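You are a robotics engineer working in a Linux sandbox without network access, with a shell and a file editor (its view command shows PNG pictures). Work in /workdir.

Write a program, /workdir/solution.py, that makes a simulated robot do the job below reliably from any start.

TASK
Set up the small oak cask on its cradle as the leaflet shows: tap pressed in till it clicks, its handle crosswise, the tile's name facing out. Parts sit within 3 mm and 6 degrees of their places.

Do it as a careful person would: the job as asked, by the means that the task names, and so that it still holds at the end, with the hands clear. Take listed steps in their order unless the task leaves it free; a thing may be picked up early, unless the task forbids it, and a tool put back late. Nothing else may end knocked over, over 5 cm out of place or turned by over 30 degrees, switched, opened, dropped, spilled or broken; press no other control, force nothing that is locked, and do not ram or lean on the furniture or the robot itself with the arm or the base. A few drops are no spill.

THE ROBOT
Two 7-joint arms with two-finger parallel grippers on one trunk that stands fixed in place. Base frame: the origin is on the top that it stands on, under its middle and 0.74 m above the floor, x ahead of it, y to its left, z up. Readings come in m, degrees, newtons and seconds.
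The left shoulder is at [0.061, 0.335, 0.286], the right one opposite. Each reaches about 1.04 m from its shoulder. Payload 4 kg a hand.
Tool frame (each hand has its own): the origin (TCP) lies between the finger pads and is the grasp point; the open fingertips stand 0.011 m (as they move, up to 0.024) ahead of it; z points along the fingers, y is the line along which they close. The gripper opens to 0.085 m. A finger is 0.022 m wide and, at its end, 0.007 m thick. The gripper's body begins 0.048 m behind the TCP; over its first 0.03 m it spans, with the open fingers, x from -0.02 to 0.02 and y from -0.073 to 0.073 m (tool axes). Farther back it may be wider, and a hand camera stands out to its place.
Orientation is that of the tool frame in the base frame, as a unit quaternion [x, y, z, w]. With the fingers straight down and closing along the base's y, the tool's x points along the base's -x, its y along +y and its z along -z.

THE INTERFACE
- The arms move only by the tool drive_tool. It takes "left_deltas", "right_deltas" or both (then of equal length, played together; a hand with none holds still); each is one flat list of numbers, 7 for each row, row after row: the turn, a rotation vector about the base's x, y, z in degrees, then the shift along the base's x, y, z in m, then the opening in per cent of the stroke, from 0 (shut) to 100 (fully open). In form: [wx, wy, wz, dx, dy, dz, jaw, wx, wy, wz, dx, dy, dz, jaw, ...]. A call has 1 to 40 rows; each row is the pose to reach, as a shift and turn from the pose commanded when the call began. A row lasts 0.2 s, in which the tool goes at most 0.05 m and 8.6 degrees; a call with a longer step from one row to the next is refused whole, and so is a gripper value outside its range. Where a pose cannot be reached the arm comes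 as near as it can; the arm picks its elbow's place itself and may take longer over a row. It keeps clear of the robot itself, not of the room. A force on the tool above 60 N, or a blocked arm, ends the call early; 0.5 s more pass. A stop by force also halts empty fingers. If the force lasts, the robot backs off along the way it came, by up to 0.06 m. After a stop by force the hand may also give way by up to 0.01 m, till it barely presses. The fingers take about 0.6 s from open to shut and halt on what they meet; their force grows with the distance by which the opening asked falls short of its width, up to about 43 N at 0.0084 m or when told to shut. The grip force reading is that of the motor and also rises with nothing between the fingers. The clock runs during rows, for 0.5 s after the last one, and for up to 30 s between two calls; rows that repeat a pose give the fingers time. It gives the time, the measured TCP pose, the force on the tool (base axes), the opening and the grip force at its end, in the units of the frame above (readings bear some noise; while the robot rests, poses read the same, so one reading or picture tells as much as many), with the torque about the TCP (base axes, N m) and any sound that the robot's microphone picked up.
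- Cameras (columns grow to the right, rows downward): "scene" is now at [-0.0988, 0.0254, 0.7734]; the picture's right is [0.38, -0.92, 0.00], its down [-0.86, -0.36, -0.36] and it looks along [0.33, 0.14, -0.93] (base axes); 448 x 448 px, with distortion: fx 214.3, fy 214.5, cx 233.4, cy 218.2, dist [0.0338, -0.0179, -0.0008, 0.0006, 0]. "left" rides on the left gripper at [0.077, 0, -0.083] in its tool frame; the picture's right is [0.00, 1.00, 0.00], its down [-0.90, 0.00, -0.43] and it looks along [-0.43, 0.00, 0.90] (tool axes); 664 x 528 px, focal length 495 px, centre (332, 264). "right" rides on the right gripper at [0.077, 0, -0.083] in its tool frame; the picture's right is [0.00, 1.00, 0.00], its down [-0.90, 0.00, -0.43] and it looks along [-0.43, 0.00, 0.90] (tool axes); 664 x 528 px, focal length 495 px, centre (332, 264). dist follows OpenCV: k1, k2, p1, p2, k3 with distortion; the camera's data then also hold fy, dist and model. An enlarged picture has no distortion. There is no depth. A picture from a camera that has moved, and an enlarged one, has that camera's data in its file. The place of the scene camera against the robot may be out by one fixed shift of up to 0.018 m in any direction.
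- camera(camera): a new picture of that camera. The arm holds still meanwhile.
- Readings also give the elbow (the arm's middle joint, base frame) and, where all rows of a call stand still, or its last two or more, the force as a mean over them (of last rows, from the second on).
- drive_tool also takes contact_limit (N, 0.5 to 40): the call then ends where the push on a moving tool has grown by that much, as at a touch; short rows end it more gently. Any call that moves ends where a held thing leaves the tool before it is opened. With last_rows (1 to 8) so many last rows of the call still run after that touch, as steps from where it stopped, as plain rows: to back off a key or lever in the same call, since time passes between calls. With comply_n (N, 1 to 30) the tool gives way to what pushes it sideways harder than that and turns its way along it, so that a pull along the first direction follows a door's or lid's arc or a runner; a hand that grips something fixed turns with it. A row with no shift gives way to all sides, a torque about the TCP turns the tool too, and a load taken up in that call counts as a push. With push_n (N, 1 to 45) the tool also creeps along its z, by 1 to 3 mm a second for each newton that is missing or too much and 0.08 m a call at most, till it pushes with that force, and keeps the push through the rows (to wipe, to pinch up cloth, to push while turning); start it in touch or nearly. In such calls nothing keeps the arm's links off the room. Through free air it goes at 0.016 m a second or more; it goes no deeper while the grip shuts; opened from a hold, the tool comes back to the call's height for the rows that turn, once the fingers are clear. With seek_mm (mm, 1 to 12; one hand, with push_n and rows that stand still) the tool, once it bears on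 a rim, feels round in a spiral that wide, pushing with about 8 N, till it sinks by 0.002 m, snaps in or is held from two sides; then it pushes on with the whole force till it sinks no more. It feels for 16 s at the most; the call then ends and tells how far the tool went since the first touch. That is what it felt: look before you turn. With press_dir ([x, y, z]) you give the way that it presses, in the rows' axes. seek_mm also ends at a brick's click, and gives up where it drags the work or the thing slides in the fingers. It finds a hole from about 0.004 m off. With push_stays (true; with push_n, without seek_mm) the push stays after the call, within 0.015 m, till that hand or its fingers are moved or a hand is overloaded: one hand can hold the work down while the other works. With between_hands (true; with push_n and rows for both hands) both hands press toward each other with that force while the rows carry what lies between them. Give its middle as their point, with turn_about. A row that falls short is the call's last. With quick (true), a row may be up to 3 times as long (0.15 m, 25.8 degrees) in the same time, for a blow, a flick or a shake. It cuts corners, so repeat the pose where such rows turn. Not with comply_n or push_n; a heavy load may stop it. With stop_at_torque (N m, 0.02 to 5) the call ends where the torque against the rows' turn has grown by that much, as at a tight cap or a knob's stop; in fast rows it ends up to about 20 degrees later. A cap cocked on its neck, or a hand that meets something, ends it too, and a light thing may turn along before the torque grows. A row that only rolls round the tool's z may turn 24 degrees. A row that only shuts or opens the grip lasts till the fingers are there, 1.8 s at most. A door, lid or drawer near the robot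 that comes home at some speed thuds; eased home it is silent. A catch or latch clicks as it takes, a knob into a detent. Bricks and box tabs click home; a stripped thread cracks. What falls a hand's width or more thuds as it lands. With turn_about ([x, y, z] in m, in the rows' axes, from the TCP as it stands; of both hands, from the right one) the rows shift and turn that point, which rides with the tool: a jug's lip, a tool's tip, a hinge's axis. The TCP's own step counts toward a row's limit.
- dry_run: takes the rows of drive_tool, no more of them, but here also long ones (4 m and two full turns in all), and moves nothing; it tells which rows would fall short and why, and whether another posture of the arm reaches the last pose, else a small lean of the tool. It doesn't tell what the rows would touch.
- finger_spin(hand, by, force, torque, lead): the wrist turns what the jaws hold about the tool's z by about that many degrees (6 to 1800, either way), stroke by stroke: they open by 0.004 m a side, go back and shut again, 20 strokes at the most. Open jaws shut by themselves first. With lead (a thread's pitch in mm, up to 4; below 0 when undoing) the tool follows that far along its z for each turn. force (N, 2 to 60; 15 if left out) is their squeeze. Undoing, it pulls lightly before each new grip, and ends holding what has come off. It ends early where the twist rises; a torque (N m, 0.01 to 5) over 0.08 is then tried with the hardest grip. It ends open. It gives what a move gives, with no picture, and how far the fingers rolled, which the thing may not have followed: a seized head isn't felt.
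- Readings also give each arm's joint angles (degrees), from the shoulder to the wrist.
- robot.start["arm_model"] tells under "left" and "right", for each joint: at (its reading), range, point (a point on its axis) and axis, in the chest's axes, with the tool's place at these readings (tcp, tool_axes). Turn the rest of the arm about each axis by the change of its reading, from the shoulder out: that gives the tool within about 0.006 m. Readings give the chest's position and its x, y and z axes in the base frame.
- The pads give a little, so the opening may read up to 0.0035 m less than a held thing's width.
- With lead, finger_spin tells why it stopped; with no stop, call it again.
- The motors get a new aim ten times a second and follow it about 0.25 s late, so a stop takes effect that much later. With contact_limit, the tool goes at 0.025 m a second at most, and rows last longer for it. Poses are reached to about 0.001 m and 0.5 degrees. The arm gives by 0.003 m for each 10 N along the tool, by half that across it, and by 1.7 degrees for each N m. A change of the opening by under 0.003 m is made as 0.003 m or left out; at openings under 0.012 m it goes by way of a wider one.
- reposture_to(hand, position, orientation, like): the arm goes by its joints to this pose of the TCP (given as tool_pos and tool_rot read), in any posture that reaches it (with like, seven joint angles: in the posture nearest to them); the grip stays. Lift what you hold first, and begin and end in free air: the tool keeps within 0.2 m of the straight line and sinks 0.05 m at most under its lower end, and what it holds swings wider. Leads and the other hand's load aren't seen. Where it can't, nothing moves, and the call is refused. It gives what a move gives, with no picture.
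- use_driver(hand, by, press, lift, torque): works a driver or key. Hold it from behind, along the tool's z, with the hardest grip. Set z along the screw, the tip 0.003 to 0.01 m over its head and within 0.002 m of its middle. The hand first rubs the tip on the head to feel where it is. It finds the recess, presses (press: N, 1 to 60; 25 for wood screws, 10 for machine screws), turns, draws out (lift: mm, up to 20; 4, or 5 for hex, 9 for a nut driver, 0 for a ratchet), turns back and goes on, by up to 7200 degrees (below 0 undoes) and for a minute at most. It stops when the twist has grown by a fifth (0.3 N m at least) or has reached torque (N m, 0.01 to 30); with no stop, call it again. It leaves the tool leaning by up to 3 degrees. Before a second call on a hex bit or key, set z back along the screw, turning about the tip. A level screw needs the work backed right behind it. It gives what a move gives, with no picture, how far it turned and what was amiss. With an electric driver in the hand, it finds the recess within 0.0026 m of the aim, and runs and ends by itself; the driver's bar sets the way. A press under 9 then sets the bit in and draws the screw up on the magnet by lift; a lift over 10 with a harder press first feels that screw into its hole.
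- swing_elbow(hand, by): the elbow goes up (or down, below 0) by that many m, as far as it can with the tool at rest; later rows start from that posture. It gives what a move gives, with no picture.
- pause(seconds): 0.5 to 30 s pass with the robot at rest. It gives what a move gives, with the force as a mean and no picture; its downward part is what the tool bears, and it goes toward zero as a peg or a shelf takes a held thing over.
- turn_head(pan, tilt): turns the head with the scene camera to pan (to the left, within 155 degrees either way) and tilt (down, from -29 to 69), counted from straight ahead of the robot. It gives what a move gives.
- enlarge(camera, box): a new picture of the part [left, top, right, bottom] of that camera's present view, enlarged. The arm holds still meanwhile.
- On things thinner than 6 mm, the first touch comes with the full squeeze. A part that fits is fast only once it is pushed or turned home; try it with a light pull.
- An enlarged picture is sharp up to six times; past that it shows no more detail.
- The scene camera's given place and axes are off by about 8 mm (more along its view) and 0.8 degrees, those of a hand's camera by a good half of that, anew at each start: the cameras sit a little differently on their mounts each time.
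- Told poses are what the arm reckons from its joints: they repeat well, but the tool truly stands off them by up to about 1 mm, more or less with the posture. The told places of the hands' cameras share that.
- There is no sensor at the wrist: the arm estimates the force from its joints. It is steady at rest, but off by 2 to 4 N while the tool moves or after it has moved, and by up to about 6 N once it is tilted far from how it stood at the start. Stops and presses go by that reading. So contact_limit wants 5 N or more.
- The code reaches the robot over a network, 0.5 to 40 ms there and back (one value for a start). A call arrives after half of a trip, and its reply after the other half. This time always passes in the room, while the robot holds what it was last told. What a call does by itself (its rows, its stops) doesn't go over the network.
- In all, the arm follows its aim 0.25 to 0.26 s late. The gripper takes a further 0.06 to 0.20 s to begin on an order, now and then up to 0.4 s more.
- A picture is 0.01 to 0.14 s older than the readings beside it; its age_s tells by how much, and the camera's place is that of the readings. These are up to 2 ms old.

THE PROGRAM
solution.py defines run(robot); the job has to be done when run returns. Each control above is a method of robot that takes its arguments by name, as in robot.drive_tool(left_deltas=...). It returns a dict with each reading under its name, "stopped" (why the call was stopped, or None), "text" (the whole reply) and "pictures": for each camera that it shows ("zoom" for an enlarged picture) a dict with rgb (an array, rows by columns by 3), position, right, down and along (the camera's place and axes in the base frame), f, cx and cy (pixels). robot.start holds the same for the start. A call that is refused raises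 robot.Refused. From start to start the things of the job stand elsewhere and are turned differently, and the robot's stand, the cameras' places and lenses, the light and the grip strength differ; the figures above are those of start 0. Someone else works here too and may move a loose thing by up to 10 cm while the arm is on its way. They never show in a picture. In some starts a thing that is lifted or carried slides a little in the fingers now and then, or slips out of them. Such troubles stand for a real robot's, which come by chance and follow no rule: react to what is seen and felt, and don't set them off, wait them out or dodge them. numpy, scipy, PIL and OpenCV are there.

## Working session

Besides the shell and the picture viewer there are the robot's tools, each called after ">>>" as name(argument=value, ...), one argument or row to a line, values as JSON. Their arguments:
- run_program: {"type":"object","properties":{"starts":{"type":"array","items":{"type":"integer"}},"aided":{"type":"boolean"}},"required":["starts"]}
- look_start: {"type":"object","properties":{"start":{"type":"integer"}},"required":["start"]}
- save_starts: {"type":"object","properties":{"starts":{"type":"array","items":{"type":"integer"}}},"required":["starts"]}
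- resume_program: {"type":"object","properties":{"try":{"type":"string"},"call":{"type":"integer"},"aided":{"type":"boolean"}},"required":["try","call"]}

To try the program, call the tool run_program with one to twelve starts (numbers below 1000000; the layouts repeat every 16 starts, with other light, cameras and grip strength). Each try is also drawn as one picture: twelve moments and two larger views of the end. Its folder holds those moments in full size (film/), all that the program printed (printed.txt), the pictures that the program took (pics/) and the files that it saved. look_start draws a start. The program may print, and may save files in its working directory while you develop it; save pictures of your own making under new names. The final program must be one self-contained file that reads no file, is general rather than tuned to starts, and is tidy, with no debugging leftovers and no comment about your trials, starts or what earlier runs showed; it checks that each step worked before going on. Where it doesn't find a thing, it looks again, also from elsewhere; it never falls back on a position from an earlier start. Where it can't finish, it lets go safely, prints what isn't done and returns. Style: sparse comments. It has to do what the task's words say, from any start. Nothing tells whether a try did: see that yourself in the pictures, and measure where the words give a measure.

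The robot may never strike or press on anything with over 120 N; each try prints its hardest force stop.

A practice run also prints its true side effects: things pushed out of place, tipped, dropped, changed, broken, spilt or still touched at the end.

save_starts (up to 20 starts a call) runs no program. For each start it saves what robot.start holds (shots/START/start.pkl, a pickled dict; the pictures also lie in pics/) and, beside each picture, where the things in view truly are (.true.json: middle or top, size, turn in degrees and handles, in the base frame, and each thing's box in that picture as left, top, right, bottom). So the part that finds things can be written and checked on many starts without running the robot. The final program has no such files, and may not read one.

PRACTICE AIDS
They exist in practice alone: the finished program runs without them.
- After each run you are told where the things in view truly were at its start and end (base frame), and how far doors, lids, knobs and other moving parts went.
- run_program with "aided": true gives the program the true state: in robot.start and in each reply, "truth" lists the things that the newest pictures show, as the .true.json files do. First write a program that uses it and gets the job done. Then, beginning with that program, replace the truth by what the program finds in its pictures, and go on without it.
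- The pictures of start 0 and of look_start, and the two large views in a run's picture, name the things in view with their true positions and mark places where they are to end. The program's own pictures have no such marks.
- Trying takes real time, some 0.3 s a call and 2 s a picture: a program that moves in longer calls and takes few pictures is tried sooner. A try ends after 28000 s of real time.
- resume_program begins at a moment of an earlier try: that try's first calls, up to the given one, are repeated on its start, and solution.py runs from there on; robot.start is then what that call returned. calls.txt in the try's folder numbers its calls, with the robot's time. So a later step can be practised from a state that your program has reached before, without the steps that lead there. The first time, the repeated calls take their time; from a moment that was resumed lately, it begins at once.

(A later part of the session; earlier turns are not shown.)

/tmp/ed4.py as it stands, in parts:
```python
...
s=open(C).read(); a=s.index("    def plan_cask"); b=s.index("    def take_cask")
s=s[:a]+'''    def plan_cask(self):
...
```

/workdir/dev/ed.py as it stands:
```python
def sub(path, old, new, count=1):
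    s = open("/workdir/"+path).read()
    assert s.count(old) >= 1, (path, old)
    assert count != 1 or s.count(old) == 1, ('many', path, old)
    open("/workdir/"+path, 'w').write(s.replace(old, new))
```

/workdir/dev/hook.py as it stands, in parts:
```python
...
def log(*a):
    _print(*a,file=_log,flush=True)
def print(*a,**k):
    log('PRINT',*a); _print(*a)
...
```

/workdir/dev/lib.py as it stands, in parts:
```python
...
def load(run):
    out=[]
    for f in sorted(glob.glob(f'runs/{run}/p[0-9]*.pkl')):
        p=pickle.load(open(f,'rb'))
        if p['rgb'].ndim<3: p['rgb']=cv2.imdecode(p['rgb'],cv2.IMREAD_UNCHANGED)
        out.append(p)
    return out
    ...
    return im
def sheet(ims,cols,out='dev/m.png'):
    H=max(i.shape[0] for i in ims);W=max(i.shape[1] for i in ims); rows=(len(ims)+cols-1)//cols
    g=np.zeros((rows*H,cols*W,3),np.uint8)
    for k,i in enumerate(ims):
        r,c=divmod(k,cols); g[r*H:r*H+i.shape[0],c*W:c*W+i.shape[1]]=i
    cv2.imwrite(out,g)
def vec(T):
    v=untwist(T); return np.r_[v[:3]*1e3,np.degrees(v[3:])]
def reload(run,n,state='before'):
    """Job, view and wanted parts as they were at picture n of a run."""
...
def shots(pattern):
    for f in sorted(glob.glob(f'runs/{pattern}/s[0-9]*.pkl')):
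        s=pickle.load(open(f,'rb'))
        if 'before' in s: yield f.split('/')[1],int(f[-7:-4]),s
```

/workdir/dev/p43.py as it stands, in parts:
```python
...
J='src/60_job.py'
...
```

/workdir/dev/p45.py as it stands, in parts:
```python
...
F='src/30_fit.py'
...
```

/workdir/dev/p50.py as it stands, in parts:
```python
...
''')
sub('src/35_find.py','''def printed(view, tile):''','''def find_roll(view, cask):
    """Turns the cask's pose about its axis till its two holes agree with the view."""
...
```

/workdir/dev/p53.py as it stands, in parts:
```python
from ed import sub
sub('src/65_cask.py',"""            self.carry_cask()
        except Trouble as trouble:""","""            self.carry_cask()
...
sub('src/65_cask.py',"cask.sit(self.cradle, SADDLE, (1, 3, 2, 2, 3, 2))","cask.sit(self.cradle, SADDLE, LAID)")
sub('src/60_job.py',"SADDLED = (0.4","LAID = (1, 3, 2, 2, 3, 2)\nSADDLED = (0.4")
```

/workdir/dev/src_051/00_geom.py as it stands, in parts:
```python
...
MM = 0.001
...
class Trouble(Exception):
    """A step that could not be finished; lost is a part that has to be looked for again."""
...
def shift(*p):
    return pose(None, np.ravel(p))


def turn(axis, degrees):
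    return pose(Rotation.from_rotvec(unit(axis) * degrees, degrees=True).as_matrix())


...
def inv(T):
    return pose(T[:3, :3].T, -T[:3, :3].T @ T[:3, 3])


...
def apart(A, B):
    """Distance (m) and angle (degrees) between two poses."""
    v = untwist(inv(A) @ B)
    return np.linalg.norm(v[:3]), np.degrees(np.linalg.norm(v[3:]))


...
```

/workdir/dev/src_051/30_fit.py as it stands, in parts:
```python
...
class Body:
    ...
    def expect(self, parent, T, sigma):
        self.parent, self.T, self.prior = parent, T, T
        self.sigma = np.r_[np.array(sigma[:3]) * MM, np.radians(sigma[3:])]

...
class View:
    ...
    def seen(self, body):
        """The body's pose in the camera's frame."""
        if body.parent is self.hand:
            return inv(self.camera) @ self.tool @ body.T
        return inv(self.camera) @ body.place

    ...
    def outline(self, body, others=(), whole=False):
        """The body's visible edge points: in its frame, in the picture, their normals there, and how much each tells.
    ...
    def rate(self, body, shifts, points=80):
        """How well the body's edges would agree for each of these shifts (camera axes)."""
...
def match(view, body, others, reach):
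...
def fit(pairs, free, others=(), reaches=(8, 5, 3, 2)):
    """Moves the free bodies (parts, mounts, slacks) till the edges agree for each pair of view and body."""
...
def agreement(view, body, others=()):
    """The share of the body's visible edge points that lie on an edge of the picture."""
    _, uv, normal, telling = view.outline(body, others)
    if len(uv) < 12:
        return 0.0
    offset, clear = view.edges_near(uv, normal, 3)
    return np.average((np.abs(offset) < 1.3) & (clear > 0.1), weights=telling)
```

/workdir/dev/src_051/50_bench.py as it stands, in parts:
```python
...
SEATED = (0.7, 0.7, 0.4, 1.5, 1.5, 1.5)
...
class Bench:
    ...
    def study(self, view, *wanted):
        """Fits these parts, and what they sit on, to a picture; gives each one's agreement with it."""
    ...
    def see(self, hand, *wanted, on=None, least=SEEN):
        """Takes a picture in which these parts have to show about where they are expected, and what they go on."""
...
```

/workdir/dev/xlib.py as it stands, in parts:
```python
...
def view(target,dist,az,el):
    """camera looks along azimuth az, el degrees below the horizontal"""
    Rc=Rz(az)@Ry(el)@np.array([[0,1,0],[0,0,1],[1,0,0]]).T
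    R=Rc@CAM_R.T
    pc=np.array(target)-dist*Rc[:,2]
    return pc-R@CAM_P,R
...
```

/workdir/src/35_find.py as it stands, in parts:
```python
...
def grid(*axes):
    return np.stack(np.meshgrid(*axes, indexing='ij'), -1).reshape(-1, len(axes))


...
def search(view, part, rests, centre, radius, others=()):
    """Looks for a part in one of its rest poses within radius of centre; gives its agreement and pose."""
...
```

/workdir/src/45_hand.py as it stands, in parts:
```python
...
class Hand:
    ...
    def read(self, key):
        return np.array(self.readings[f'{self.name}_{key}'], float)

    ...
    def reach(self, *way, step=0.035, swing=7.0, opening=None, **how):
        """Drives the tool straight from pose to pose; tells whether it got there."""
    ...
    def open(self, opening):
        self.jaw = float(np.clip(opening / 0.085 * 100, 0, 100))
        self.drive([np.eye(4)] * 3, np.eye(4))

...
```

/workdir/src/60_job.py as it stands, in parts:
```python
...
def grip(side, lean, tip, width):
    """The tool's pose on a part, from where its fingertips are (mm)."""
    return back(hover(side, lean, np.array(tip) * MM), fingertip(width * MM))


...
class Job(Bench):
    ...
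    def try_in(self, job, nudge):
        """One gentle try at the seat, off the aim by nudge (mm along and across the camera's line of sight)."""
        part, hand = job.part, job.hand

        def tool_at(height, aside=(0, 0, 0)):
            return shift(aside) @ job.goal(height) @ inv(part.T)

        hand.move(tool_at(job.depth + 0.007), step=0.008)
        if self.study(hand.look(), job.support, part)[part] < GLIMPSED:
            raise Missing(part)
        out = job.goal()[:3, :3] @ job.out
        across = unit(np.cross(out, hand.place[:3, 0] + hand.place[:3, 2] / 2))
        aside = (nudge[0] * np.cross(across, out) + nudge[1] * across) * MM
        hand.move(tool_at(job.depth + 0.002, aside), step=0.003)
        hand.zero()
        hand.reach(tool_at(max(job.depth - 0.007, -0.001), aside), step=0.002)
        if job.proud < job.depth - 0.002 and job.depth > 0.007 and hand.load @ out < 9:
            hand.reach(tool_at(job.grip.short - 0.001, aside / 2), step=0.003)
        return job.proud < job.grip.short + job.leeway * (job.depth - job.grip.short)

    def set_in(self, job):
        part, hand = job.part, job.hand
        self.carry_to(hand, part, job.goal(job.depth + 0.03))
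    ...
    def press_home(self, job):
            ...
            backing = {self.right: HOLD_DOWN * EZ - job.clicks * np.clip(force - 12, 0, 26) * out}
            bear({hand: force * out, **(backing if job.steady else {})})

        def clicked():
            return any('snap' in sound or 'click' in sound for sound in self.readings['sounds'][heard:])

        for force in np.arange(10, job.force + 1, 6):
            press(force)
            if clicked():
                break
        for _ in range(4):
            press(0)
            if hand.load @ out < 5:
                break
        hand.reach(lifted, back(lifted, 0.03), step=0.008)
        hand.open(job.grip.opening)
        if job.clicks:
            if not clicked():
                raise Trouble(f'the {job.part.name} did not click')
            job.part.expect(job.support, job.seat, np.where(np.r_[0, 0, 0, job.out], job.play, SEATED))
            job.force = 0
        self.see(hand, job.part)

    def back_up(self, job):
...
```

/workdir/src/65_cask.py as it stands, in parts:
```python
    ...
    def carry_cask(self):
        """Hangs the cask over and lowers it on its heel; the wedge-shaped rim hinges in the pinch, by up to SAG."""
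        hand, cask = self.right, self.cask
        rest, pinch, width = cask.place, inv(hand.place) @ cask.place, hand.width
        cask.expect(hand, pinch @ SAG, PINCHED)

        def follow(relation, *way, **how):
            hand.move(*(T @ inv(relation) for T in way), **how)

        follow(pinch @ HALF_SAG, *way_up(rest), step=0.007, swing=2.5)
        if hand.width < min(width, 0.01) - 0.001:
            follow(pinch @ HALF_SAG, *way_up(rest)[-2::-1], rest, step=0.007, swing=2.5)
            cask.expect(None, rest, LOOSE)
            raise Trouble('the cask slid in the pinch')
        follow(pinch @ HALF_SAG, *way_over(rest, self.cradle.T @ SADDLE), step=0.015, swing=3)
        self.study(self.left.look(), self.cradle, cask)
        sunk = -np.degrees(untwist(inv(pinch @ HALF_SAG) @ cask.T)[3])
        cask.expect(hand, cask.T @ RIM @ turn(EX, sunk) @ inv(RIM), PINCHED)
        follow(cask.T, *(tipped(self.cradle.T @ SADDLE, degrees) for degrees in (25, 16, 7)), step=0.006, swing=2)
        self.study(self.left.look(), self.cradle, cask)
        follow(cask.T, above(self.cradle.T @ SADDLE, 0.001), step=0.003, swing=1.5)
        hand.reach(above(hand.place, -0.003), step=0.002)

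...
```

```bash
cd /workdir; cat > dev/t51.py <<'E'
import glob,re
import numpy as np
rows=[]
for f in sorted(glob.glob('runs/0*/log.txt')):
    L=open(f).read().split('\n')
    if not any('read_tile' in l for l in L): continue
    idx=[i for i,l in enumerate(L) if l.startswith('== carry_cask')]
    if not idx: continue
    slid=[]
    for l in L:
        m=re.match(r'      (tile|cup|tap|handle|bung|vent peg) (\S+) moved \[(.*?)\] inhand',l)
        if m:
            v=np.array([float(x) for x in m.group(3).split()])
            if np.linalg.norm(v[:3])>3: slid.append(f'{m.group(1)[:3]}{np.linalg.norm(v[:3]):.0f}')
    out=[]
    for i in idx:
        ws=[]
        for l in L[i-1:i+14]:
            m=re.search(r'drive r .* w (\S+) g (\S+)',l)
            if m:
                ws.append(m.group(1)+('X'+re.search(r'row (\d+)',l).group(1) if 'STOP' in l else ''))
                if len(ws)==1: g=m.group(2)
                if len(ws)==4 or 'STOP' in l: break
        out.append(' '.join(ws))
    odd=any('X' in o or min(float(w) for w in o.split())<9.2 for o in out)
    if odd or slid: print(f.split('/')[1],g,out,slid,'<<<<' if odd else '')
    rows.append(odd)
print(len(rows),sum(rows))
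E
python3 dev/t51.py; for f in 20 30 32 33 35 40 41 42 43 44 45; do echo "--- e$f"; head -c 420 dev/e$f.py; done
```

```text
028_start57 50.2 ['10.0 8.8 0.0X4'] [] <<<<
028_start58 51.6 ['10.1 9.6 9.6 9.6'] ['han4'] 
028_start61 48.1 ['10.0 10.0 10.0 10.0'] ['til4', 'bun4'] 
036_start133 55.1 ['9.9 9.6 8.3 8.3'] ['til5'] <<<<
036_start135 57.8 ['10.1 9.5 9.5 9.5'] ['tap4'] 
036_start136 46.2 ['9.9 9.6 9.6 9.6'] ['tap4'] 
038_start145 44.3 ['10.0 9.5 8.0 7.5'] [] <<<<
038_start146 46.9 ['10.0 9.7 8.1 7.6'] ['han5'] <<<<
038_start151 44.0 ['10.0 9.6 9.2 8.9'] ['tap6'] <<<<
039_start152 42.4 ['10.1 9.7 9.7 9.7'] ['til5', 'til5'] 
039_start157 58.9 ['9.9 9.5 9.5 9.1'] [] <<<<
039_start159 53.0 ['9.9 9.9 8.1 8.1'] [] <<<<
039_start161 42.6 ['9.9 9.7 9.7 9.7'] ['han4'] 
039_start163 56.5 ['9.9 9.7 9.7 9.7'] ['tap23'] 
043_start167 57.2 ['10.1 9.5 9.5 9.5'] ['tap4'] 
043_start170 49.9 ['10.0 7.6 7.2 23.6', '10.0 9.6 8.8 8.4'] ['til3'] <<<<
051_start178 57.6 ['10.1 9.6 9.6 7.7'] ['han4'] <<<<
051_start182 51.0 ['9.9 9.7 0.0X5', '10.8 9.7 9.7 9.2'] [] <<<<
051_start183 45.0 ['10.0 9.7 8.4 8.1'] ['til4'] <<<<
051_start185 59.1 ['10.1 9.5 8.7 8.4'] [] <<<<
051_start191 44.1 ['10.0 10.0 10.0 9.6'] ['tap12'] 
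058_start192 46.2 ['10.0 9.6 8.8 8.8'] [] <<<<
058_start193 43.8 ['9.9 9.6 0.0X26', '9.9 9.9 9.6 9.6'] ['tap12', 'han4'] <<<<
058_start195 46.2 ['9.9 9.5 9.5 9.5'] ['han4'] 
058_start199 42.6 ['9.9 9.7 9.7 9.7'] ['tap7'] 
058_start200 51.1 ['9.9 9.6 0.0X9'] [] <<<<
058_start203 52.1 ['10.0 9.6 8.8 8.4'] ['han5'] <<<<
82 16
--- e20

def run(robot):
    j=restore(robot,'/workdir/runs/036_start135/c118.pkl')
    h=j.left; job=j.fittings[j.handle]
    path=j.plan(job); over=h.overhead(path[0])
    here,q0=h.place,h.read('joint angles')
    def rep(T,like,tag):
        t=j.readings['time']
        try:
            kw={} if like is None else dict(like=list(map(float,like)))
            h.call('reposture_to',hand='left',position=T[:3,3].tolist(),orie--- e30

def run(robot):
    j=restore(robot,'/workdir/runs/028_start57/c055.pkl')
    s=pickle.load(open('/workdir/runs/028_start57/s065.pkl','rb'))
    h=j.right; h.jaw=0; h.bias=np.eye(4); j.readings['right_aim']=h.read('tool_pos')
    C=s['after']['cask']['T']; hold=inv(C)@h.place
    P=shift(0,0.045,-0.059)
    def at(t): return C@shift(0,-0.0007*t,0)@P@turn(EX,-t)@inv(P)@hold
    def say(): print(np.round(h.told[:3,3]*--- e32

def run(robot):
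    j=Job(robot)
    try:
        j.insist(j.look_round); j.insist(j.fit_part,j.tile); j.insist(j.fit_part,j.cup)
        j.insist(j.seat_cask); j.inspect(j.cask)
    except Trouble as e: print(e); j.left.look()
--- e33

def run(robot):
    j=restore(robot,glob_ckpt('032_start25',51))
    s=pickle.load(open('/workdir/runs/032_start25/s062.pkl','rb'))
    h=j.right; h.jaw=0; h.bias=np.eye(4); j.readings['right_aim']=h.read('tool_pos')
    rest=s['after']['cask']['T']; pinch=inv(way_up(rest)[-1])@h.place
    def say(): print(j.readings['time'],np.round(h.told[:3,3]*1e3,1),h.read('ft_force'),h.read('torque'),h.width,h.read('finger_forc--- e35

def run(robot):
    j=Job(robot)
    j.insist(j.look_round); j.insist(j.fit_part,j.tile); j.insist(j.fit_part,j.cup); j.take_cask()
    h,cask=j.right,j.cask
    rest,pinch=cask.place,inv(h.place)@cask.place; seat=j.cradle.T@SADDLE
    h.move(*(T@inv(pinch@HALF_SAG) for T in way_up(rest)),step=0.007,swing=2.5)
    rows=interpolate([h.place,*(T@inv(pinch@HALF_SAG) for T in way_over(rest,seat))],0.015,3)
    rng=np.ra--- e40

def run(robot):
    j=restore(robot,'/workdir/runs/039_start163/c133.pkl'); job=j.fittings[j.tap]; hand=j.left
    def measure():
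        v=hand.look(); res=[]
        for roll in (-16,-8,0,8,16):
            j.cask.T=j.cask.prior@shift(0,j.cask.T[1,3],0)
            j.tap.expect(j.cask,job.seat@turn(EX,roll),(0.7,0.7,0.4,8,1.5,1.5))
            res.append((_study(j,v,j.tap)[j.tap],j.tap.T))
        print('rolls',[(--- e41

def at_picture(robot,run,c,n):
    j=restore(robot,f'/workdir/runs/{run}/c{c:03d}.pkl'); s=pickle.load(open(f'/workdir/runs/{run}/s{n:03d}.pkl','rb')); _n[0]=n
    by={p.name:p for p in (*j.parts,j.left,j.right)}
    for p in j.parts:
        d=s['after'][p.name]
        for k in('T','prior','sigma'): setattr(p,k,d[k])
        p.parent=d['parent'] and by[d['parent']]
    for h in (j.left,j.right): h.bias=s['told'][h--- e42

def run(robot):
    j=at_picture(robot,'039_start163',96,119); j.tap.sit(j.cask,j.fittings[j.tap].seat,j.fittings[j.tap].play)
    j.insist(j.fit_part,j.tap); j.insist(j.fit_part,j.handle); j.insist(j.centre_cask); j.see(j.left,j.tap,j.handle)
--- e43

def run(robot):
    j=restore(robot,'/workdir/runs/043_start169/c190.pkl')
    j.recover(Missing(j.peg)); j.insist(j.fit_part,j.peg); j.insist(j.check_all); j.withdraw()
--- e44

def run(robot):
    j=restore(robot,'/workdir/runs/051_start182/c095.pkl')
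    j.insist(j.seat_cask); j.insist(j.fit_part,j.tap); j.inspect(j.cask,j.tap)
--- e45

def run(robot):
    j=restore(robot); d=25 if j.cradle.T[0,3]>0.3 else -25
    for k in range(6):
        j.cask.sit(j.cradle,SADDLE,LOOSE); j.roll_cask(d)
    j.insist(j.seat_cask); j.inspect(j.cask)
```

```bash
cd /workdir; ls runs/035_start0 | tr '\n' ' ' | cut -c1-600; ls runs/035_start0/film | tr '\n' ' '; cat dev/e35.py; python3 - <<'E'
import cv2,glob,numpy as np
ims=[]
for r in sorted(glob.glob('runs/035_start*'),key=lambda s:int(s.split('start')[1]))+['runs/028_start57','runs/058_start200']:
    im=cv2.imread(r+'/film.png'); h,w=im.shape[:2]
    c=cv2.resize(im[600:1000,120:520],(330,330)); cv2.putText(c,r[5:],(4,16),0,.55,(0,255,255),2); ims.append(c)
while len(ims)%5: ims.append(ims[0]*0)
cv2.imwrite('dev/m.png',np.vstack([np.hstack(ims[i:i+5]) for i in range(0,len(ims),5)]))
E
```

```text
c015.pkl c023.pkl c033.pkl c042.pkl c065.pkl calls.txt film film.png log.txt p002.pkl p004.pkl p007.pkl p011.pkl p013.pkl p015.pkl p018.pkl p021.pkl p025.pkl p027.pkl p033.pkl p037.pkl p040.pkl p044.pkl p046.pkl p051.pkl p057.pkl p059.pkl p061.pkl p069.pkl pics printed.txt s018.pkl s021.pkl s025.pkl s027.pkl s033.pkl s037.pkl s040.pkl s044.pkl s046.pkl s051.pkl s057.pkl s059.pkl s061.pkl solution.py v018.jpg v021.jpg v025.jpg v027.jpg v033.jpg v037.jpg v040.jpg v044.jpg v046.jpg v051.jpg v057.jpg v059.jpg v061.jpg 
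00_0s.png 01_23s.png 02_35s.png 03_56s.png 04_70s.png 05_86s.png 06_91s.png 07_105s.png 08_118s.png 09_134s.png 10_149s.png 11_159s.png 
def run(robot):
    j=Job(robot)
    j.insist(j.look_round); j.insist(j.fit_part,j.tile); j.insist(j.fit_part,j.cup); j.take_cask()
    h,cask=j.right,j.cask
    rest,pinch=cask.place,inv(h.place)@cask.place; seat=j.cradle.T@SADDLE
    h.move(*(T@inv(pinch@HALF_SAG) for T in way_up(rest)),step=0.007,swing=2.5)
    rows=interpolate([h.place,*(T@inv(pinch@HALF_SAG) for T in way_over(rest,seat))],0.015,3)
    rng=np.random.default_rng(int(robot.start['pictures']['left']['rgb'].sum()))
    k=int(rng.uniform(0.2,0.95)*len(rows)); print('drop at',k,'of',len(rows),np.round(rows[k][:3,3]*1e3))
    d=h.deltas(rows[:k+2],h.place)
    for i in range(k,min(k+2,len(rows))): d[7*i+6]=30
    h.jaw=30; h.call('drive_tool',right_deltas=d); h.call('pause',seconds=2)
    cask.expect(None,above(between(rest,seat,k/len(rows)),0.05),LOOSE)
    checkpoint(j,f'{_n[0]:03d}'); print('call',_n[0])
    j.park(j.left); h.travel([gaze(carry(between(rest,seat,0.5),(0,0,-0.09)),0.5,70,0)]); h.look()
```

View /workdir/dev/m.png

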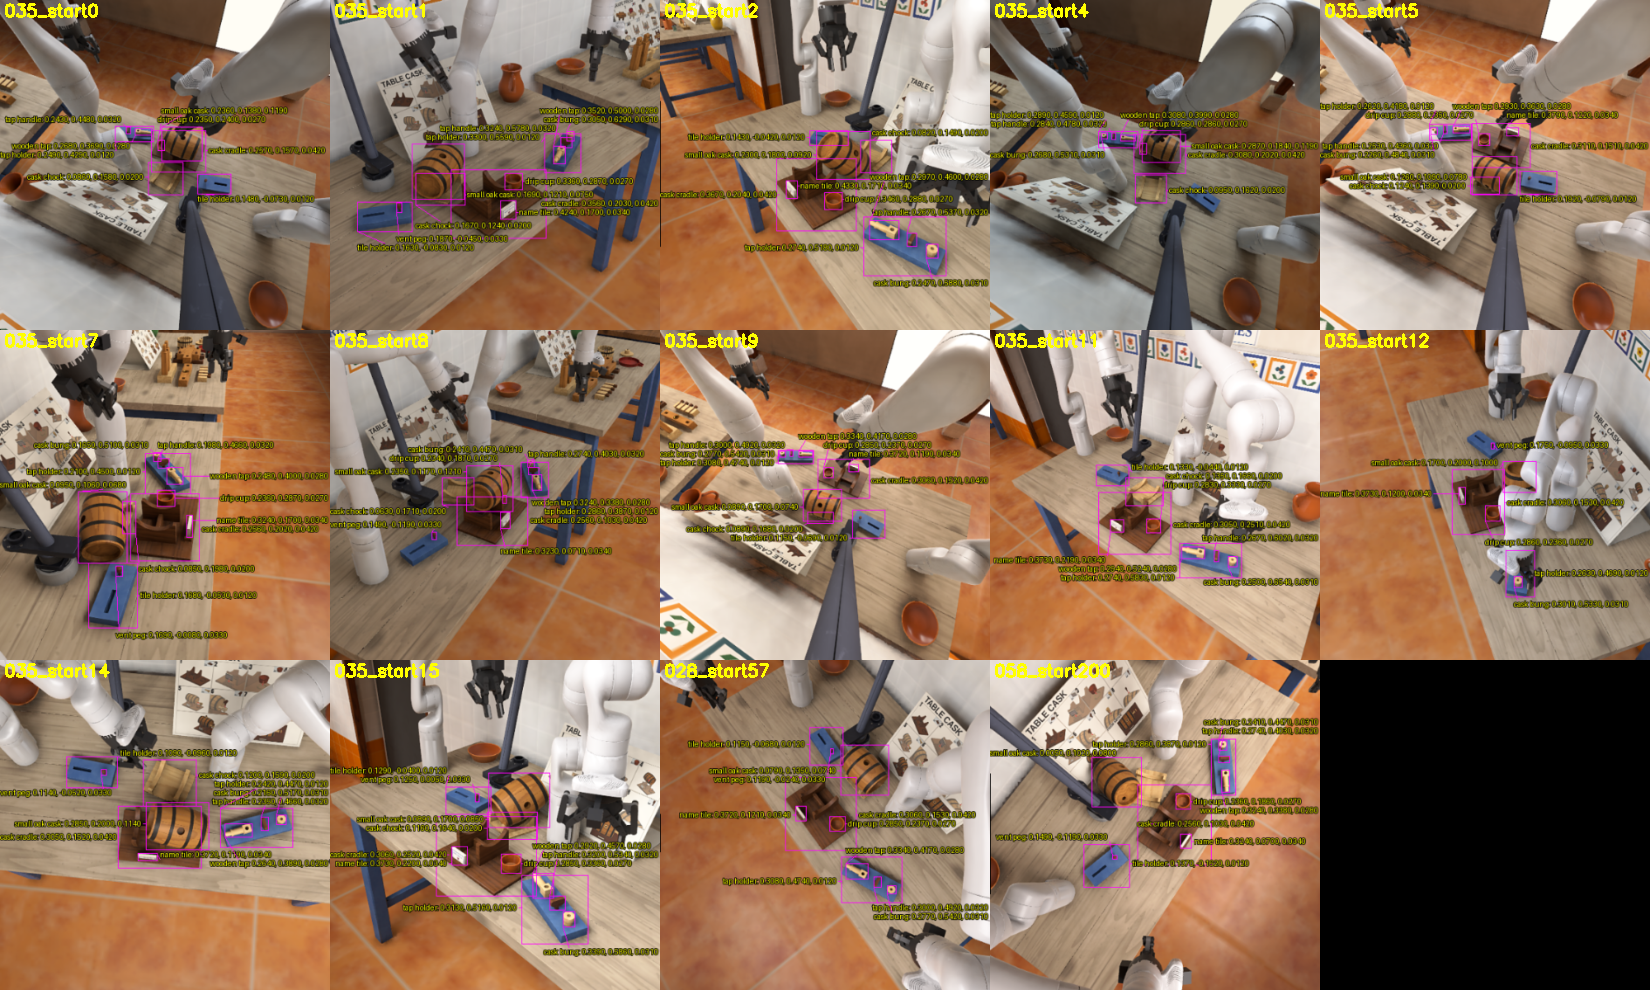

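```bash
cd /workdir; nproc; cat > dev/t52.py <<'E'
exec(open('dev/lib.py').read())
from multiprocessing import Pool
REC=[]
def lock_on(view, body, others):
    def settle(T, reaches):
        body.T = T
        fit([(view, body)], [body], others, reaches)
        return agreement(view, body, others), body.T
    expected = body.T
    best = settle(expected, (8, 5, 3)); n0=len(view.outline(body,others)[0])
    d0=apart(expected,best[1])
    if best[0] < 0.8:
        body.T = expected
        steps = np.arange(-0.012, 0.012, 0.003 * max(view.seen(body)[2, 3], 0.1))
        shifts = grid(steps, steps, [0])
        starts = [shift(shifts[view.rate(body, shifts).argmax()] @ view.seen(body)[:3, :3])]
        starts += [turn(axis, degrees) for axis in np.eye(3)[body.sigma[3:] > 0.1] for degrees in (-8, 8)]
        score, T = max((settle(expected @ start, (5, 3, 3)) for start in starts), key=itemgetter(0))
        if score > best[0] + 0.12:
            body.T=T
            if score>0.4: REC.append(f'JUMP {body.name} {best[0]:.2f}->{score:.2f} n {n0}->{len(view.outline(body,others)[0])} first {d0[0]*1e3:.1f} to {vec(inv(expected)@T).round(1)}')
            best = score, T
        elif n0<40 and d0[0]>0.002 and best[0]>0.4: REC.append(f'drift {body.name} {best[0]:.2f} n {n0} {vec(inv(expected)@best[1]).round(1)}')
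    body.T = best[1]
    return best[0]
def one(a):
    run,n=a; REC.clear()
    j,v,w=reload(run,n); j.study(v,*w)
    return [f'{run} {n} {r}' for r in REC]
if __name__=='__main__':
    jobs=[(r,n) for pat in sys.argv[1:] for r,n,s in shots(pat)]
    print(len(jobs))
    with Pool(os.cpu_count()) as p:
        for r in p.imap(one,jobs,8):
            for l in r: print(l)
E
OMP_NUM_THREADS=1 OPENBLAS_NUM_THREADS=1 timeout 550 python3 dev/t52.py '058*' '051*' > dev/a.txt; wc -l dev/a.txt; cut -c1-140 dev/a.txt | head -80
python3 - <<'E'
import glob,re
out=[]
for f in sorted(glob.glob('runs/0[45][138]*/log.txt')):
    L=open(f).read().split('\n')
    for i,l in enumerate(L):
        if l.startswith('== set_in tap'):
            prev=[]
            for m in L[i:i+90]:
                g=re.search(r'drive l \[(.*?)\] F \[(.*?)\] .* w (\S+)',m)
                if g:
                    if float(g.group(3))>26:
                        if len(prev)>2: out.append(round(prev[-1]-prev[-3],1))
                        break
                    prev.append(float(g.group(2).split(',')[1]))
print(sorted(out))
E
grep -h 'PRINT Trying' runs/0{36,38,39,43,51,58}*/log.txt | sort | uniq -c
```

```text
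2
38 dev/a.txt
1056
058_start192 65 JUMP cask 0.69->0.82 n 203->200 first 1.6 to [-0.2  0.6  0.1  0.   0.   0. ]
058_start193 65 JUMP cask 0.71->0.89 n 238->234 first 1.2 to [ 1.3  0.8  0.3  0.   0.  -0.3]
058_start193 75 JUMP cask 0.24->0.97 n 390->385 first 1.0 to [ 0.  11.9  0.9  3.5 -0.4  0.5]
058_start193 102 JUMP tap holder 0.47->0.62 n 47->48 first 3.2 to [ 3.3  0.4 -0.   0.  -0.  -0.1]
058_start193 119 drift cask 0.54 n 13 [ 0.   2.3 -0.3 -0.2 -0.  -0. ]
058_start195 121 JUMP cask 0.18->0.88 n 92->80 first 0.7 to [ 0.7 -6.2  0.1  0.   0.1  0. ]
058_start195 168 JUMP cask 0.35->0.97 n 403->406 first 3.6 to [-0.3 -7.1  0.5 -1.8 -0.   0. ]
058_start195 294 JUMP cradle 0.55->0.88 n 342->342 first 1.9 to [-0.5 -5.8 -0.   0.   0.   0.3]
058_start195 294 JUMP cask 0.39->0.99 n 445->380 first 1.6 to [-0.1  7.  -1.7 -0.2  0.2 -0.2]
058_start198 102 drift cask 0.46 n 13 [ 0.2  3.3 -0.1  0.3  0.1  0.1]
058_start201 98 drift cask 0.67 n 24 [ 0.2  2.6 -0.1  0.2 -0.9  0. ]
058_start201 100 JUMP cask 0.61->0.82 n 18->17 first 0.1 to [ 0.1 10.9 -0.3 -0.3 -0.5 -0. ]
058_start203 69 JUMP cask 0.36->0.96 n 501->500 first 1.6 to [ 1.6  5.8  0.6 -0.2 -1.3  0.4]
051_start177 99 JUMP cradle 0.56->0.69 n 241->239 first 0.5 to [ 0.1  0.1 -0.  -0.   0.   0.1]
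051_start178 71 JUMP cask 0.42->0.94 n 575->577 first 2.2 to [-0.   4.9 -1.8 -1.1 -0.3  0.6]
051_start178 97 JUMP cask 0.53->0.67 n 15->15 first 1.5 to [ 0.3  1.5 -0.   0.2 -0.3  0. ]
051_start178 131 JUMP cradle 0.69->0.86 n 197->196 first 0.2 to [-0.4  1.2 -0.  -0.   0.  -0.1]
051_start178 146 JUMP cradle 0.67->0.82 n 199->197 first 0.9 to [ 0.2  0.2 -0.  -0.   0.   0. ]
051_start182 74 JUMP cask 0.42->0.85 n 328->327 first 0.7 to [ 0.3 -0.1  2.2 -6.9  1.8 -0.1]
051_start182 84 JUMP cask 0.64->0.77 n 214->211 first 2.1 to [-0.3  1.  -0.4 -0.  -0.   0.1]
051_start182 122 JUMP cask 0.17->0.62 n 18->21 first 1.9 to [-1.4  0.9  0.2  0.2 16.   0.9]
051_start182 126 JUMP cask 0.22->0.60 n 18->20 first 0.2 to [-1.4 -2.3  0.2  0.2 15.5  0.9]
051_start182 130 JUMP cask 0.24->0.91 n 17->22 first 1.4 to [-1.3 -1.8  0.3  0.3 15.4  0.9]
051_start182 142 JUMP cask 0.29->0.87 n 21->23 first 0.3 to [-1.5 -0.   0.1  0.2 15.6  0.9]
051_start182 173 JUMP cask 0.16->0.83 n 19->24 first 2.1 to [-1.4  2.   0.1  0.2 15.2  0.9]
051_start182 179 JUMP tap 0.20->0.79 n 163->163 first 1.2 to [-1.  -8.9  0.  -7.6 -1.8 -0.8]
051_start182 196 JUMP tap 0.48->0.79 n 138->140 first 0.6 to [-0.3 -7.3 -0.3 -1.3 -0.9 -3. ]
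051_start183 78 JUMP cask 0.35->0.95 n 512->501 first 1.9 to [ 1.   5.9  0.1 -1.3 -1.4 -0.5]
051_start184 63 JUMP cask 0.67->0.79 n 265->260 first 0.5 to [ 1.  -0.7  0.6  0.   0.  -0.1]
051_start184 196 JUMP cradle 0.00->0.83 n 11->12 first 1.0 to [ 0.8 -5.5 -0.  -0.  -0.  -0.8]
051_start185 70 JUMP cask 0.44->0.95 n 498->498 first 4.2 to [ 5.4  5.8  1.4  0.3 -0.8 -0.8]
051_start185 98 drift cask 0.42 n 12 [ 0.2  4.1 -0.1  0.4 -0.1  0. ]
051_start185 131 JUMP cradle 0.65->0.83 n 196->197 first 0.5 to [-0.4  1.2 -0.  -0.   0.  -0.1]
051_start189 97 drift cask 0.58 n 19 [ 0.4  3.2  0.   0.2 -0.3 -0.1]
051_start189 122 JUMP tap holder 0.39->0.55 n 57->58 first 0.3 to [ 0.1 -0.4 -0.   0.   0.   0.1]
051_start189 143 JUMP cradle 0.73->0.86 n 195->194 first 0.3 to [-0.   1.1 -0.  -0.   0.   0. ]
051_start190 73 JUMP cask 0.71->0.90 n 164->163 first 1.8 to [-0.7  0.5  0.2 -0.   0.   0. ]
[0.1, 0.4, 0.4, 0.8, 1.1, 2.1, 2.8, 3.0, 3.4, 3.6, 3.7, 3.8, 3.8, 4.0, 4.1, 4.1, 4.5, 4.5, 4.6, 4.6, 5.1, 5.2, 5.4, 5.6, 5.7, 6.0, 6.5, 7.1, 7.3, 7.5, 7.5, 8.0, 8.2, 9.2, 9.9]
      3 PRINT Trying again: no room to take the cup.
      1 PRINT Trying again: the bung does not sit right.
      2 PRINT Trying again: the cask is not where it was expected.
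      3 PRINT Trying again: the cask is off the middle of the cradle.
      1 PRINT Trying again: the cask slid in the pinch.
      4 PRINT Trying again: the cup did not go in.
      1 PRINT Trying again: the cup does not sit right.
      8 PRINT Trying again: the cup is not where it was expected.
      5 PRINT Trying again: the handle does not sit right.
      1 PRINT Trying again: the left hand was stopped on its way.
      3 PRINT Trying again: the right hand was stopped on its way.
      4 PRINT Trying again: the tap did not click.
      1 PRINT Trying again: the tap did not go in.
      2 PRINT Trying again: the tap does not sit right.
      2 PRINT Trying again: the tap is not where it was expected.
      1 PRINT Trying again: the tile did not go in.
      6 PRINT Trying again: the vent peg is not where it was expected.
```

```bash
cd /workdir; cat > dev/t53.py <<'E'
import glob,re,sys
import numpy as np
np.set_printoptions(precision=1,suppress=True,linewidth=200)
for f in sorted(sum((glob.glob(f'runs/{p}/log.txt') for p in sys.argv[1:]),[])):
    L=open(f).read().split('\n')
    plan=[L[i+1][9:] for i,l in enumerate(L) if l.startswith('== plan tap')][:1]
    for i,l in enumerate(L):
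        if l.startswith('== press_home tap'):
            P=[];F=[];snap=None
            for m in L[i+3:i+14]:
                g=re.search(r'drive l \[(.*?)\] .*?F \[(.*?)\] .*J \[(.*?)\]',m)
                if not g: break
                P.append(np.array(g.group(1).split(),float)); F.append(np.array(g.group(2).split(','),float)); J=g.group(3).split()
                if 'snap' in m: snap=len(P); break
            k=int(np.argmax([x[1] for x in F]))
            print(f.split('/')[1][9:],plan[0][5:],'q5',J[4],'snap',snap,'Fmax',F[k],'sum',np.sum(F[:k+1],0)[[0,2]],'drift',P[k]-P[0])
E
python3 dev/t53.py '043*' '051*' '058*'
```

```text
164 -73.0 -90.0 lean 30.0 roll 0.0 q5 -34 snap 5 Fmax [-6.4 32.8  5. ] sum [-9.3 10.8] drift [ 0.9 -2.9  0.8]
165 -61.0 -90.0 lean 35.0 roll 0.0 q5 2 snap 5 Fmax [-4.3 33.   4. ] sum [-4.2  2.7] drift [ 0.2 -2.4  1. ]
166 61.0 90.0 lean 15.0 roll 0.0 q5 -29 snap 4 Fmax [-4.6 24.9 10.4] sum [-3.7 12.2] drift [ 0.1 -1.6  1.3]
167 -53.0 -90.0 lean 45.0 roll 0.0 q5 149 snap 4 Fmax [-5.  20.3  1.9] sum [-11.7   4. ] drift [ 1.3 -2.1 -0.1]
168 131.0 94.0 lean 21.0 roll -15.0 q5 -20 snap 3 Fmax [ 0.  16.2  6.9] sum [ 3.3 10.1] drift [ 0.5 -1.5  1.4]
169 115.0 90.0 lean 15.0 roll 0.0 q5 -29 snap 5 Fmax [-2.5 28.5  3.7] sum [-2.3  7.7] drift [ 0.2 -2.2  0.8]
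170 -55.0 -90.0 lean 40.0 roll 0.0 q5 130 snap 8 Fmax [-2.1 34.4 12.4] sum [-0.  47.3] drift [ 1.5 -3.5  0.3]
171 -71.0 -90.0 lean 30.0 roll 0.0 q5 -27 snap 8 Fmax [-10.3  41.1   6.9] sum [-10.8   5.3] drift [ 2.1 -9.1 -0.8]
172 59.0 90.0 lean 15.0 roll 0.0 q5 -33 snap 6 Fmax [-4.1 35.1  6.2] sum [-14.    6.5] drift [-1.3 -2.7  1.7]
173 95.0 90.0 lean 15.0 roll 0.0 q5 -27 snap 6 Fmax [-3.8 36.   5.8] sum [-7.6 13.6] drift [ 0.5 -2.8  0. ]
174 -69.0 -90.0 lean 35.0 roll 0.0 q5 -6 snap 5 Fmax [-4.4 31.3 -6.9] sum [-11.4 -11.2] drift [-0.1 -2.5  3.6]
175 -110.0 -90.0 lean 30.0 roll 0.0 q5 -18 snap 6 Fmax [-4.9 30.8 -3.9] sum [-9.9 -6.7] drift [ 0.2 -3.   3. ]
176 113.0 95.0 lean 25.0 roll -15.0 q5 -21 snap 7 Fmax [-2.7 42.   4.8] sum [-3.6  2.8] drift [-1.2 -3.   1.8]
177 110.0 90.0 lean 20.0 roll 0.0 q5 -25 snap 6 Fmax [-2.1 34.9  1.7] sum [3.5 1.1] drift [ 0.3 -3.1  1.9]
178 111.0 90.0 lean 20.0 roll 0.0 q5 -25 snap 6 Fmax [-4.6 33.4  0.8] sum [-6.6 -7. ] drift [-0.5 -3.   2.2]
179 -84.0 -90.0 lean 30.0 roll 0.0 q5 1 snap 4 Fmax [-5.4 24.4  1.6] sum [-9.9 -0.4] drift [ 0.9 -2.3 -0.1]
182 61.0 90.0 lean 20.0 roll 0.0 q5 -31 snap 4 Fmax [-3.4 23.9  7.6] sum [-2.  14.6] drift [ 0.  -1.9  2.7]
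183 -53.0 -90.0 lean 45.0 roll 0.0 q5 149 snap 4 Fmax [-3.4 21.   6. ] sum [-4.1 14.1] drift [ 0.6 -1.7  0.3]
184 132.0 94.0 lean 21.0 roll -15.0 q5 -20 snap 7 Fmax [ 3.  36.3 -1. ] sum [12.6  2.7] drift [-0.4 -3.   2.8]
185 115.0 90.0 lean 15.0 roll 0.0 q5 -30 snap 4 Fmax [-2.3 24.   2.4] sum [-3.6  0.4] drift [ 0.8 -1.9  0.2]
186 -55.0 -90.0 lean 40.0 roll 0.0 q5 130 snap 7 Fmax [-6.5 33.6  5.9] sum [-25.4   3. ] drift [ 2.4 -2.4  0.5]
189 95.0 90.0 lean 15.0 roll 0.0 q5 -28 snap 4 Fmax [-2.9 22.3  7.9] sum [-7.1  8.1] drift [-0.6 -1.7  2. ]
190 -69.0 -90.0 lean 35.0 roll 0.0 q5 -6 snap 7 Fmax [-5.  44.5  5.2] sum [-5.4  3. ] drift [ 0.3 -2.8  1.8]
191 -110.0 -90.0 lean 30.0 roll 0.0 q5 -19 snap 6 Fmax [-8.1 35.4  3.3] sum [-14.9   8.5] drift [ 1.4 -2.7  0.7]
192 113.0 95.0 lean 25.0 roll -15.0 q5 -22 snap 5 Fmax [-3.5 27.2  2.7] sum [-8.4  5.1] drift [-0.8 -2.3  1.7]
193 110.0 90.0 lean 20.0 roll 0.0 q5 -25 snap 5 Fmax [-5.  28.4  7.1] sum [-4.3  6. ] drift [-0.3 -2.5  1.2]
194 111.0 90.0 lean 20.0 roll 0.0 q5 -24 snap 5 Fmax [-5.2 28.1  5.8] sum [-5.9  3.4] drift [-0.7 -2.7  1.5]
195 -84.0 -90.0 lean 30.0 roll 0.0 q5 1 snap 8 Fmax [-3.4 39.9  1. ] sum [-17.3   0.7] drift [-1.1 -9.8 -0.8]
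196 -73.0 -90.0 lean 30.0 roll 0.0 q5 -34 snap 7 Fmax [-5.9 36.3  5.1] sum [-12.3  -3.1] drift [ 1.3 -2.6 -0.2]
197 -61.0 -90.0 lean 35.0 roll 0.0 q5 -20 snap 7 Fmax [-4.8 46.4  5. ] sum [-0.3  1.7] drift [-0.1 -3.4  2. ]
198 61.0 90.0 lean 15.0 roll 0.0 q5 -29 snap 5 Fmax [-4.  29.   3.8] sum [-15.3   0.9] drift [ 0.  -2.6  0.1]
199 -53.0 -90.0 lean 45.0 roll 0.0 q5 149 snap None Fmax [-6.4 40.5 11.7] sum [-25.8  22.9] drift [ 1.1 -3.  -0.2]
199 -53.0 -90.0 lean 45.0 roll 0.0 q5 -22 snap 7 Fmax [-11.5  41.    2.1] sum [-14.1   7.3] drift [ 0.8 -3.3  3.2]
201 115.0 90.0 lean 15.0 roll 0.0 q5 -28 snap None Fmax [-2.9 34.3 -1.6] sum [-8.5 17.2] drift [ -0.8 -56.4   7.5]
201 115.0 90.0 lean 15.0 roll 0.0 q5 -27 snap None Fmax [-2.2 35.2  1.4] sum [-9.6 15.1] drift [  0.4 -56.1   2.5]
201 115.0 90.0 lean 15.0 roll 0.0 q5 -27 snap None Fmax [-2.6 46.2 -0.3] sum [-17.1   7.8] drift [ -0.3 -54.8   2. ]
201 115.0 90.0 lean 15.0 roll 0.0 q5 -27 snap None Fmax [-3.3 46.4  0.2] sum [-14.8   7.8] drift [  2.2 -52.7  -1.3]
202 -55.0 -90.0 lean 40.0 roll 0.0 q5 127 snap 6 Fmax [-5.2 31.9  6.6] sum [-7.   9.6] drift [ 1.5 -2.3  1.2]
203 -71.0 -90.0 lean 30.0 roll 0.0 q5 -26 snap 5 Fmax [-6.7 26.1  1. ] sum [-11.5  -2.9] drift [ 1.1 -2.7  0.5]
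```

```bash
cd /workdir; cat > dev/t54.py <<'E'
import glob,re,sys
for f in sorted(glob.glob('runs/0[2-9]*/log.txt')):
    L=open(f).read().split('\n')
    for i,l in enumerate(L):
        if l.startswith('== find_again') and 'cask' not in l:
            name=' '.join(l.split()[2:-1]); s=[]
            for m in L[i+1:]:
                if m.startswith(('==','!!')): break
                g=re.match(rf'      {name} (\S+) moved',m)
                if g: s.append(g.group(1)+('s' if 'seat' in m else ''))
            print(f.split('/')[1],name,s,m[:30])
E
python3 dev/t54.py | cut -c1-150
cat > dev/p54.py <<'E'
from ed import sub
sub('src/35_find.py',"    if best[0] < 0.8:\n","    if best[0] < 0.8 and len(view.outline(body, others)[0]) > 30:\n")
sub('src/60_job.py',"""            hand.reach(tool_at(job.grip.short - 0.001, aside / 2), step=0.003)
""","""            hand.reach(tool_at(job.grip.short - 0.001, aside / 2), step=0.003)
            for deeper in range(3, 12, 2):
                if job.clicks and hand.load @ out < 4:
                    hand.reach(tool_at(-deeper * MM, aside / 2), step=0.002)
""")
sub('src/60_job.py',"""            if clicked():
                break
        for _ in range(4):""","""            if clicked() or apart(hand.place, thumb)[0] > 0.016:
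                break
        for _ in range(4):""")
sub('src/60_job.py',"""        if job.clicks:
            if not clicked():
                raise Trouble(f'the {job.part.name} did not click')
            job.part.expect(job.support, job.seat, np.where(np.r_[0, 0, 0, job.out], job.play, SEATED))
            job.force = 0
        self.see(hand, job.part)
""","""        if job.clicks and clicked():
            job.part.expect(job.support, job.seat, np.where(np.r_[0, 0, 0, job.out], job.play, SEATED))
            job.force = 0
        self.see(hand, job.part)
        if job.clicks and not job.fast:
            raise Trouble(f'the {job.part.name} did not click')
""")
sub('src/65_cask.py',"step=0.015, swing=3)","step=0.025, swing=4)")
E
PYTHONPATH=dev python3 dev/p54.py; ls runs/035_start*/p0[67]*.pkl | tail -40 | tr '\n' ' '; ls runs/04[4-9]*/ runs/05[0-7]*/ -d | tr '\n' ' '
```

```text
020_start34 left [] == fit_part tap 99
020_start34 left [] == fit_part tap 106
022_start47 right [] == seat_cask  63
022_start47 right [] == seat_cask  73
022_start48 right [] == fit_part cup 40
022_start49 right [] == fit_part cup 40
022_start49 left [] == fit_part tap 107
028_start46 bung ['1.00s'] == check_all  303
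028_start58 bung ['1.00s'] == check_all  308
028_start58 bung ['1.00s'] == check_all  357
028_start58 bung ['1.00s'] == check_all  406
028_start59 cup ['0.04', '0.00s', '0.94'] == fit_part cup 47
028_start59 bung ['1.00s'] == check_all  317
028_start59 bung ['1.00s'] == check_all  366
028_start59 bung ['1.00s'] == check_all  415
028_start59 bung ['1.00s'] == check_all  464
028_start60 bung ['1.00s'] == check_all  307
028_start60 bung ['1.00s'] == check_all  356
028_start60 bung ['0.95s'] == check_all  405
028_start61 bung ['0.98s'] == check_all  310
028_start61 bung ['1.00s'] == check_all  359
028_start61 bung ['1.00s'] == check_all  408
028_start61 bung ['1.00s'] == check_all  457
028_start62 bung ['1.00s'] == check_all  306
028_start62 bung ['1.00s'] == check_all  355
028_start62 bung ['0.98s'] == check_all  404
028_start63 bung ['0.98s'] == check_all  305
028_start63 bung ['1.00s'] == check_all  355
028_start63 bung ['1.00s'] == check_all  404
028_start64 cup ['0.00', '0.00s', '0.86'] == fit_part cup 46
028_start64 cradle ['0.89'] == fit_part cup 64
028_start65 bung ['1.00s'] == check_all  316
028_start72 bung ['1.00s'] == check_all  303
028_start72 bung ['1.00s'] == check_all  352
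035_start12 cup ['0.01', '0.00s', '0.98'] == fit_part cup 42
035_start15 cup ['0.01', '0.00s', '0.91'] == fit_part cup 42
036_start130 cup ['0.00', '0.54s', '0.89'] == fit_part cup 46
036_start134 cup ['0.00', '0.00s', '0.95'] == fit_part cup 46
036_start137 vent peg ['0.50s', '0.00s', '0.00', '0.55s', '0.00s', '0.00', '0.69s'] == fit_part vent peg 199
038_start143 vent peg ['0.65s', '0.00s', '0.85s'] == fit_part vent peg 202
038_start146 cup ['0.07', '0.66s'] == fit_part cup 47
038_start148 cup ['0.03', '0.00s', '0.04', '0.00s', '0.94'] == fit_part cup 49
039_start153 cup ['0.11', '0.99'] == fit_part cup 46
043_start166 cup ['0.00', '0.97'] == fit_part cup 46
043_start169 vent peg ['0.55s', '0.55s', '0.69'] == fit_part vent peg 197
043_start169 vent peg ['0.75', '0.75'] == fit_part vent peg 206
043_start169 vent peg ['0.30', '0.78'] == fit_part vent peg 218
043_start169 vent peg [] !! TROUBLE in find_again the r
044_start169 vent peg ['0.55s'] == fit_part vent peg 195
051_start182 tap ['0.68s', '0.79s'] == fit_part tap 197
051_start183 cup ['0.07', '0.85'] == fit_part cup 47
051_start190 cup ['0.05', '0.98'] == fit_part cup 46
058_start201 tap ['0.42s', '0.46s'] == fit_part tap 114
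runs/035_start0/p061.pkl runs/035_start0/p069.pkl runs/035_start1/p060.pkl runs/035_start1/p062.pkl runs/035_start1/p069.pkl runs/035_start11/p061.pkl runs/035_start11/p068.pkl runs/035_start12/p065.pkl runs/035_start12/p067.pkl runs/035_start12/p069.pkl runs/035_start12/p076.pkl runs/035_start14/p061.pkl runs/035_start14/p068.pkl runs/035_start15/p065.pkl runs/035_start15/p067.pkl runs/035_start15/p069.pkl runs/035_start15/p076.pkl runs/035_start2/p061.pkl runs/035_start2/p068.pkl runs/035_start4/p061.pkl runs/035_start4/p068.pkl runs/035_start5/p060.pkl runs/035_start5/p062.pkl runs/035_start5/p069.pkl runs/035_start7/p061.pkl runs/035_start7/p068.pkl runs/035_start8/p060.pkl runs/035_start8/p062.pkl runs/035_start8/p069.pkl runs/035_start9/p060.pkl runs/035_start9/p062.pkl runs/035_start9/p069.pkl runs/044_start169/ runs/045_start4/ runs/046_start1/ runs/047_start7/ runs/048_start4/ runs/049_start1/ runs/050_start14/ runs/051_start176/ runs/051_start177/ runs/051_start178/ runs/051_start179/ runs/051_start182/ runs/051_start183/ runs/051_start184/ runs/051_start185/ runs/051_start186/ runs/051_start189/ runs/051_start190/ runs/051_start191/ runs/052_start182/ runs/053_start184/ runs/054_start177/ runs/055_start9/ runs/056_start5/ runs/057_start15/ 
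```

```bash
cd /workdir; cat > dev/t55.py <<'E'
exec(open('dev/lib.py').read())
ims=[]
for run in [f'035_start{k}' for k in (0,1,2,4,5,7,8,9,11,12,14,15)]+['058_start200']:
    p=load(run)[-1]
    im=cv2.resize(p['rgb'][...,2::-1],None,fx=.55,fy=.55,interpolation=cv2.INTER_AREA); cv2.putText(im,run,(4,16),0,.55,(0,255,255),2); ims.append(im)
sheet(ims,5)
E
python3 dev/t55.py
```

```text
(no output)
```

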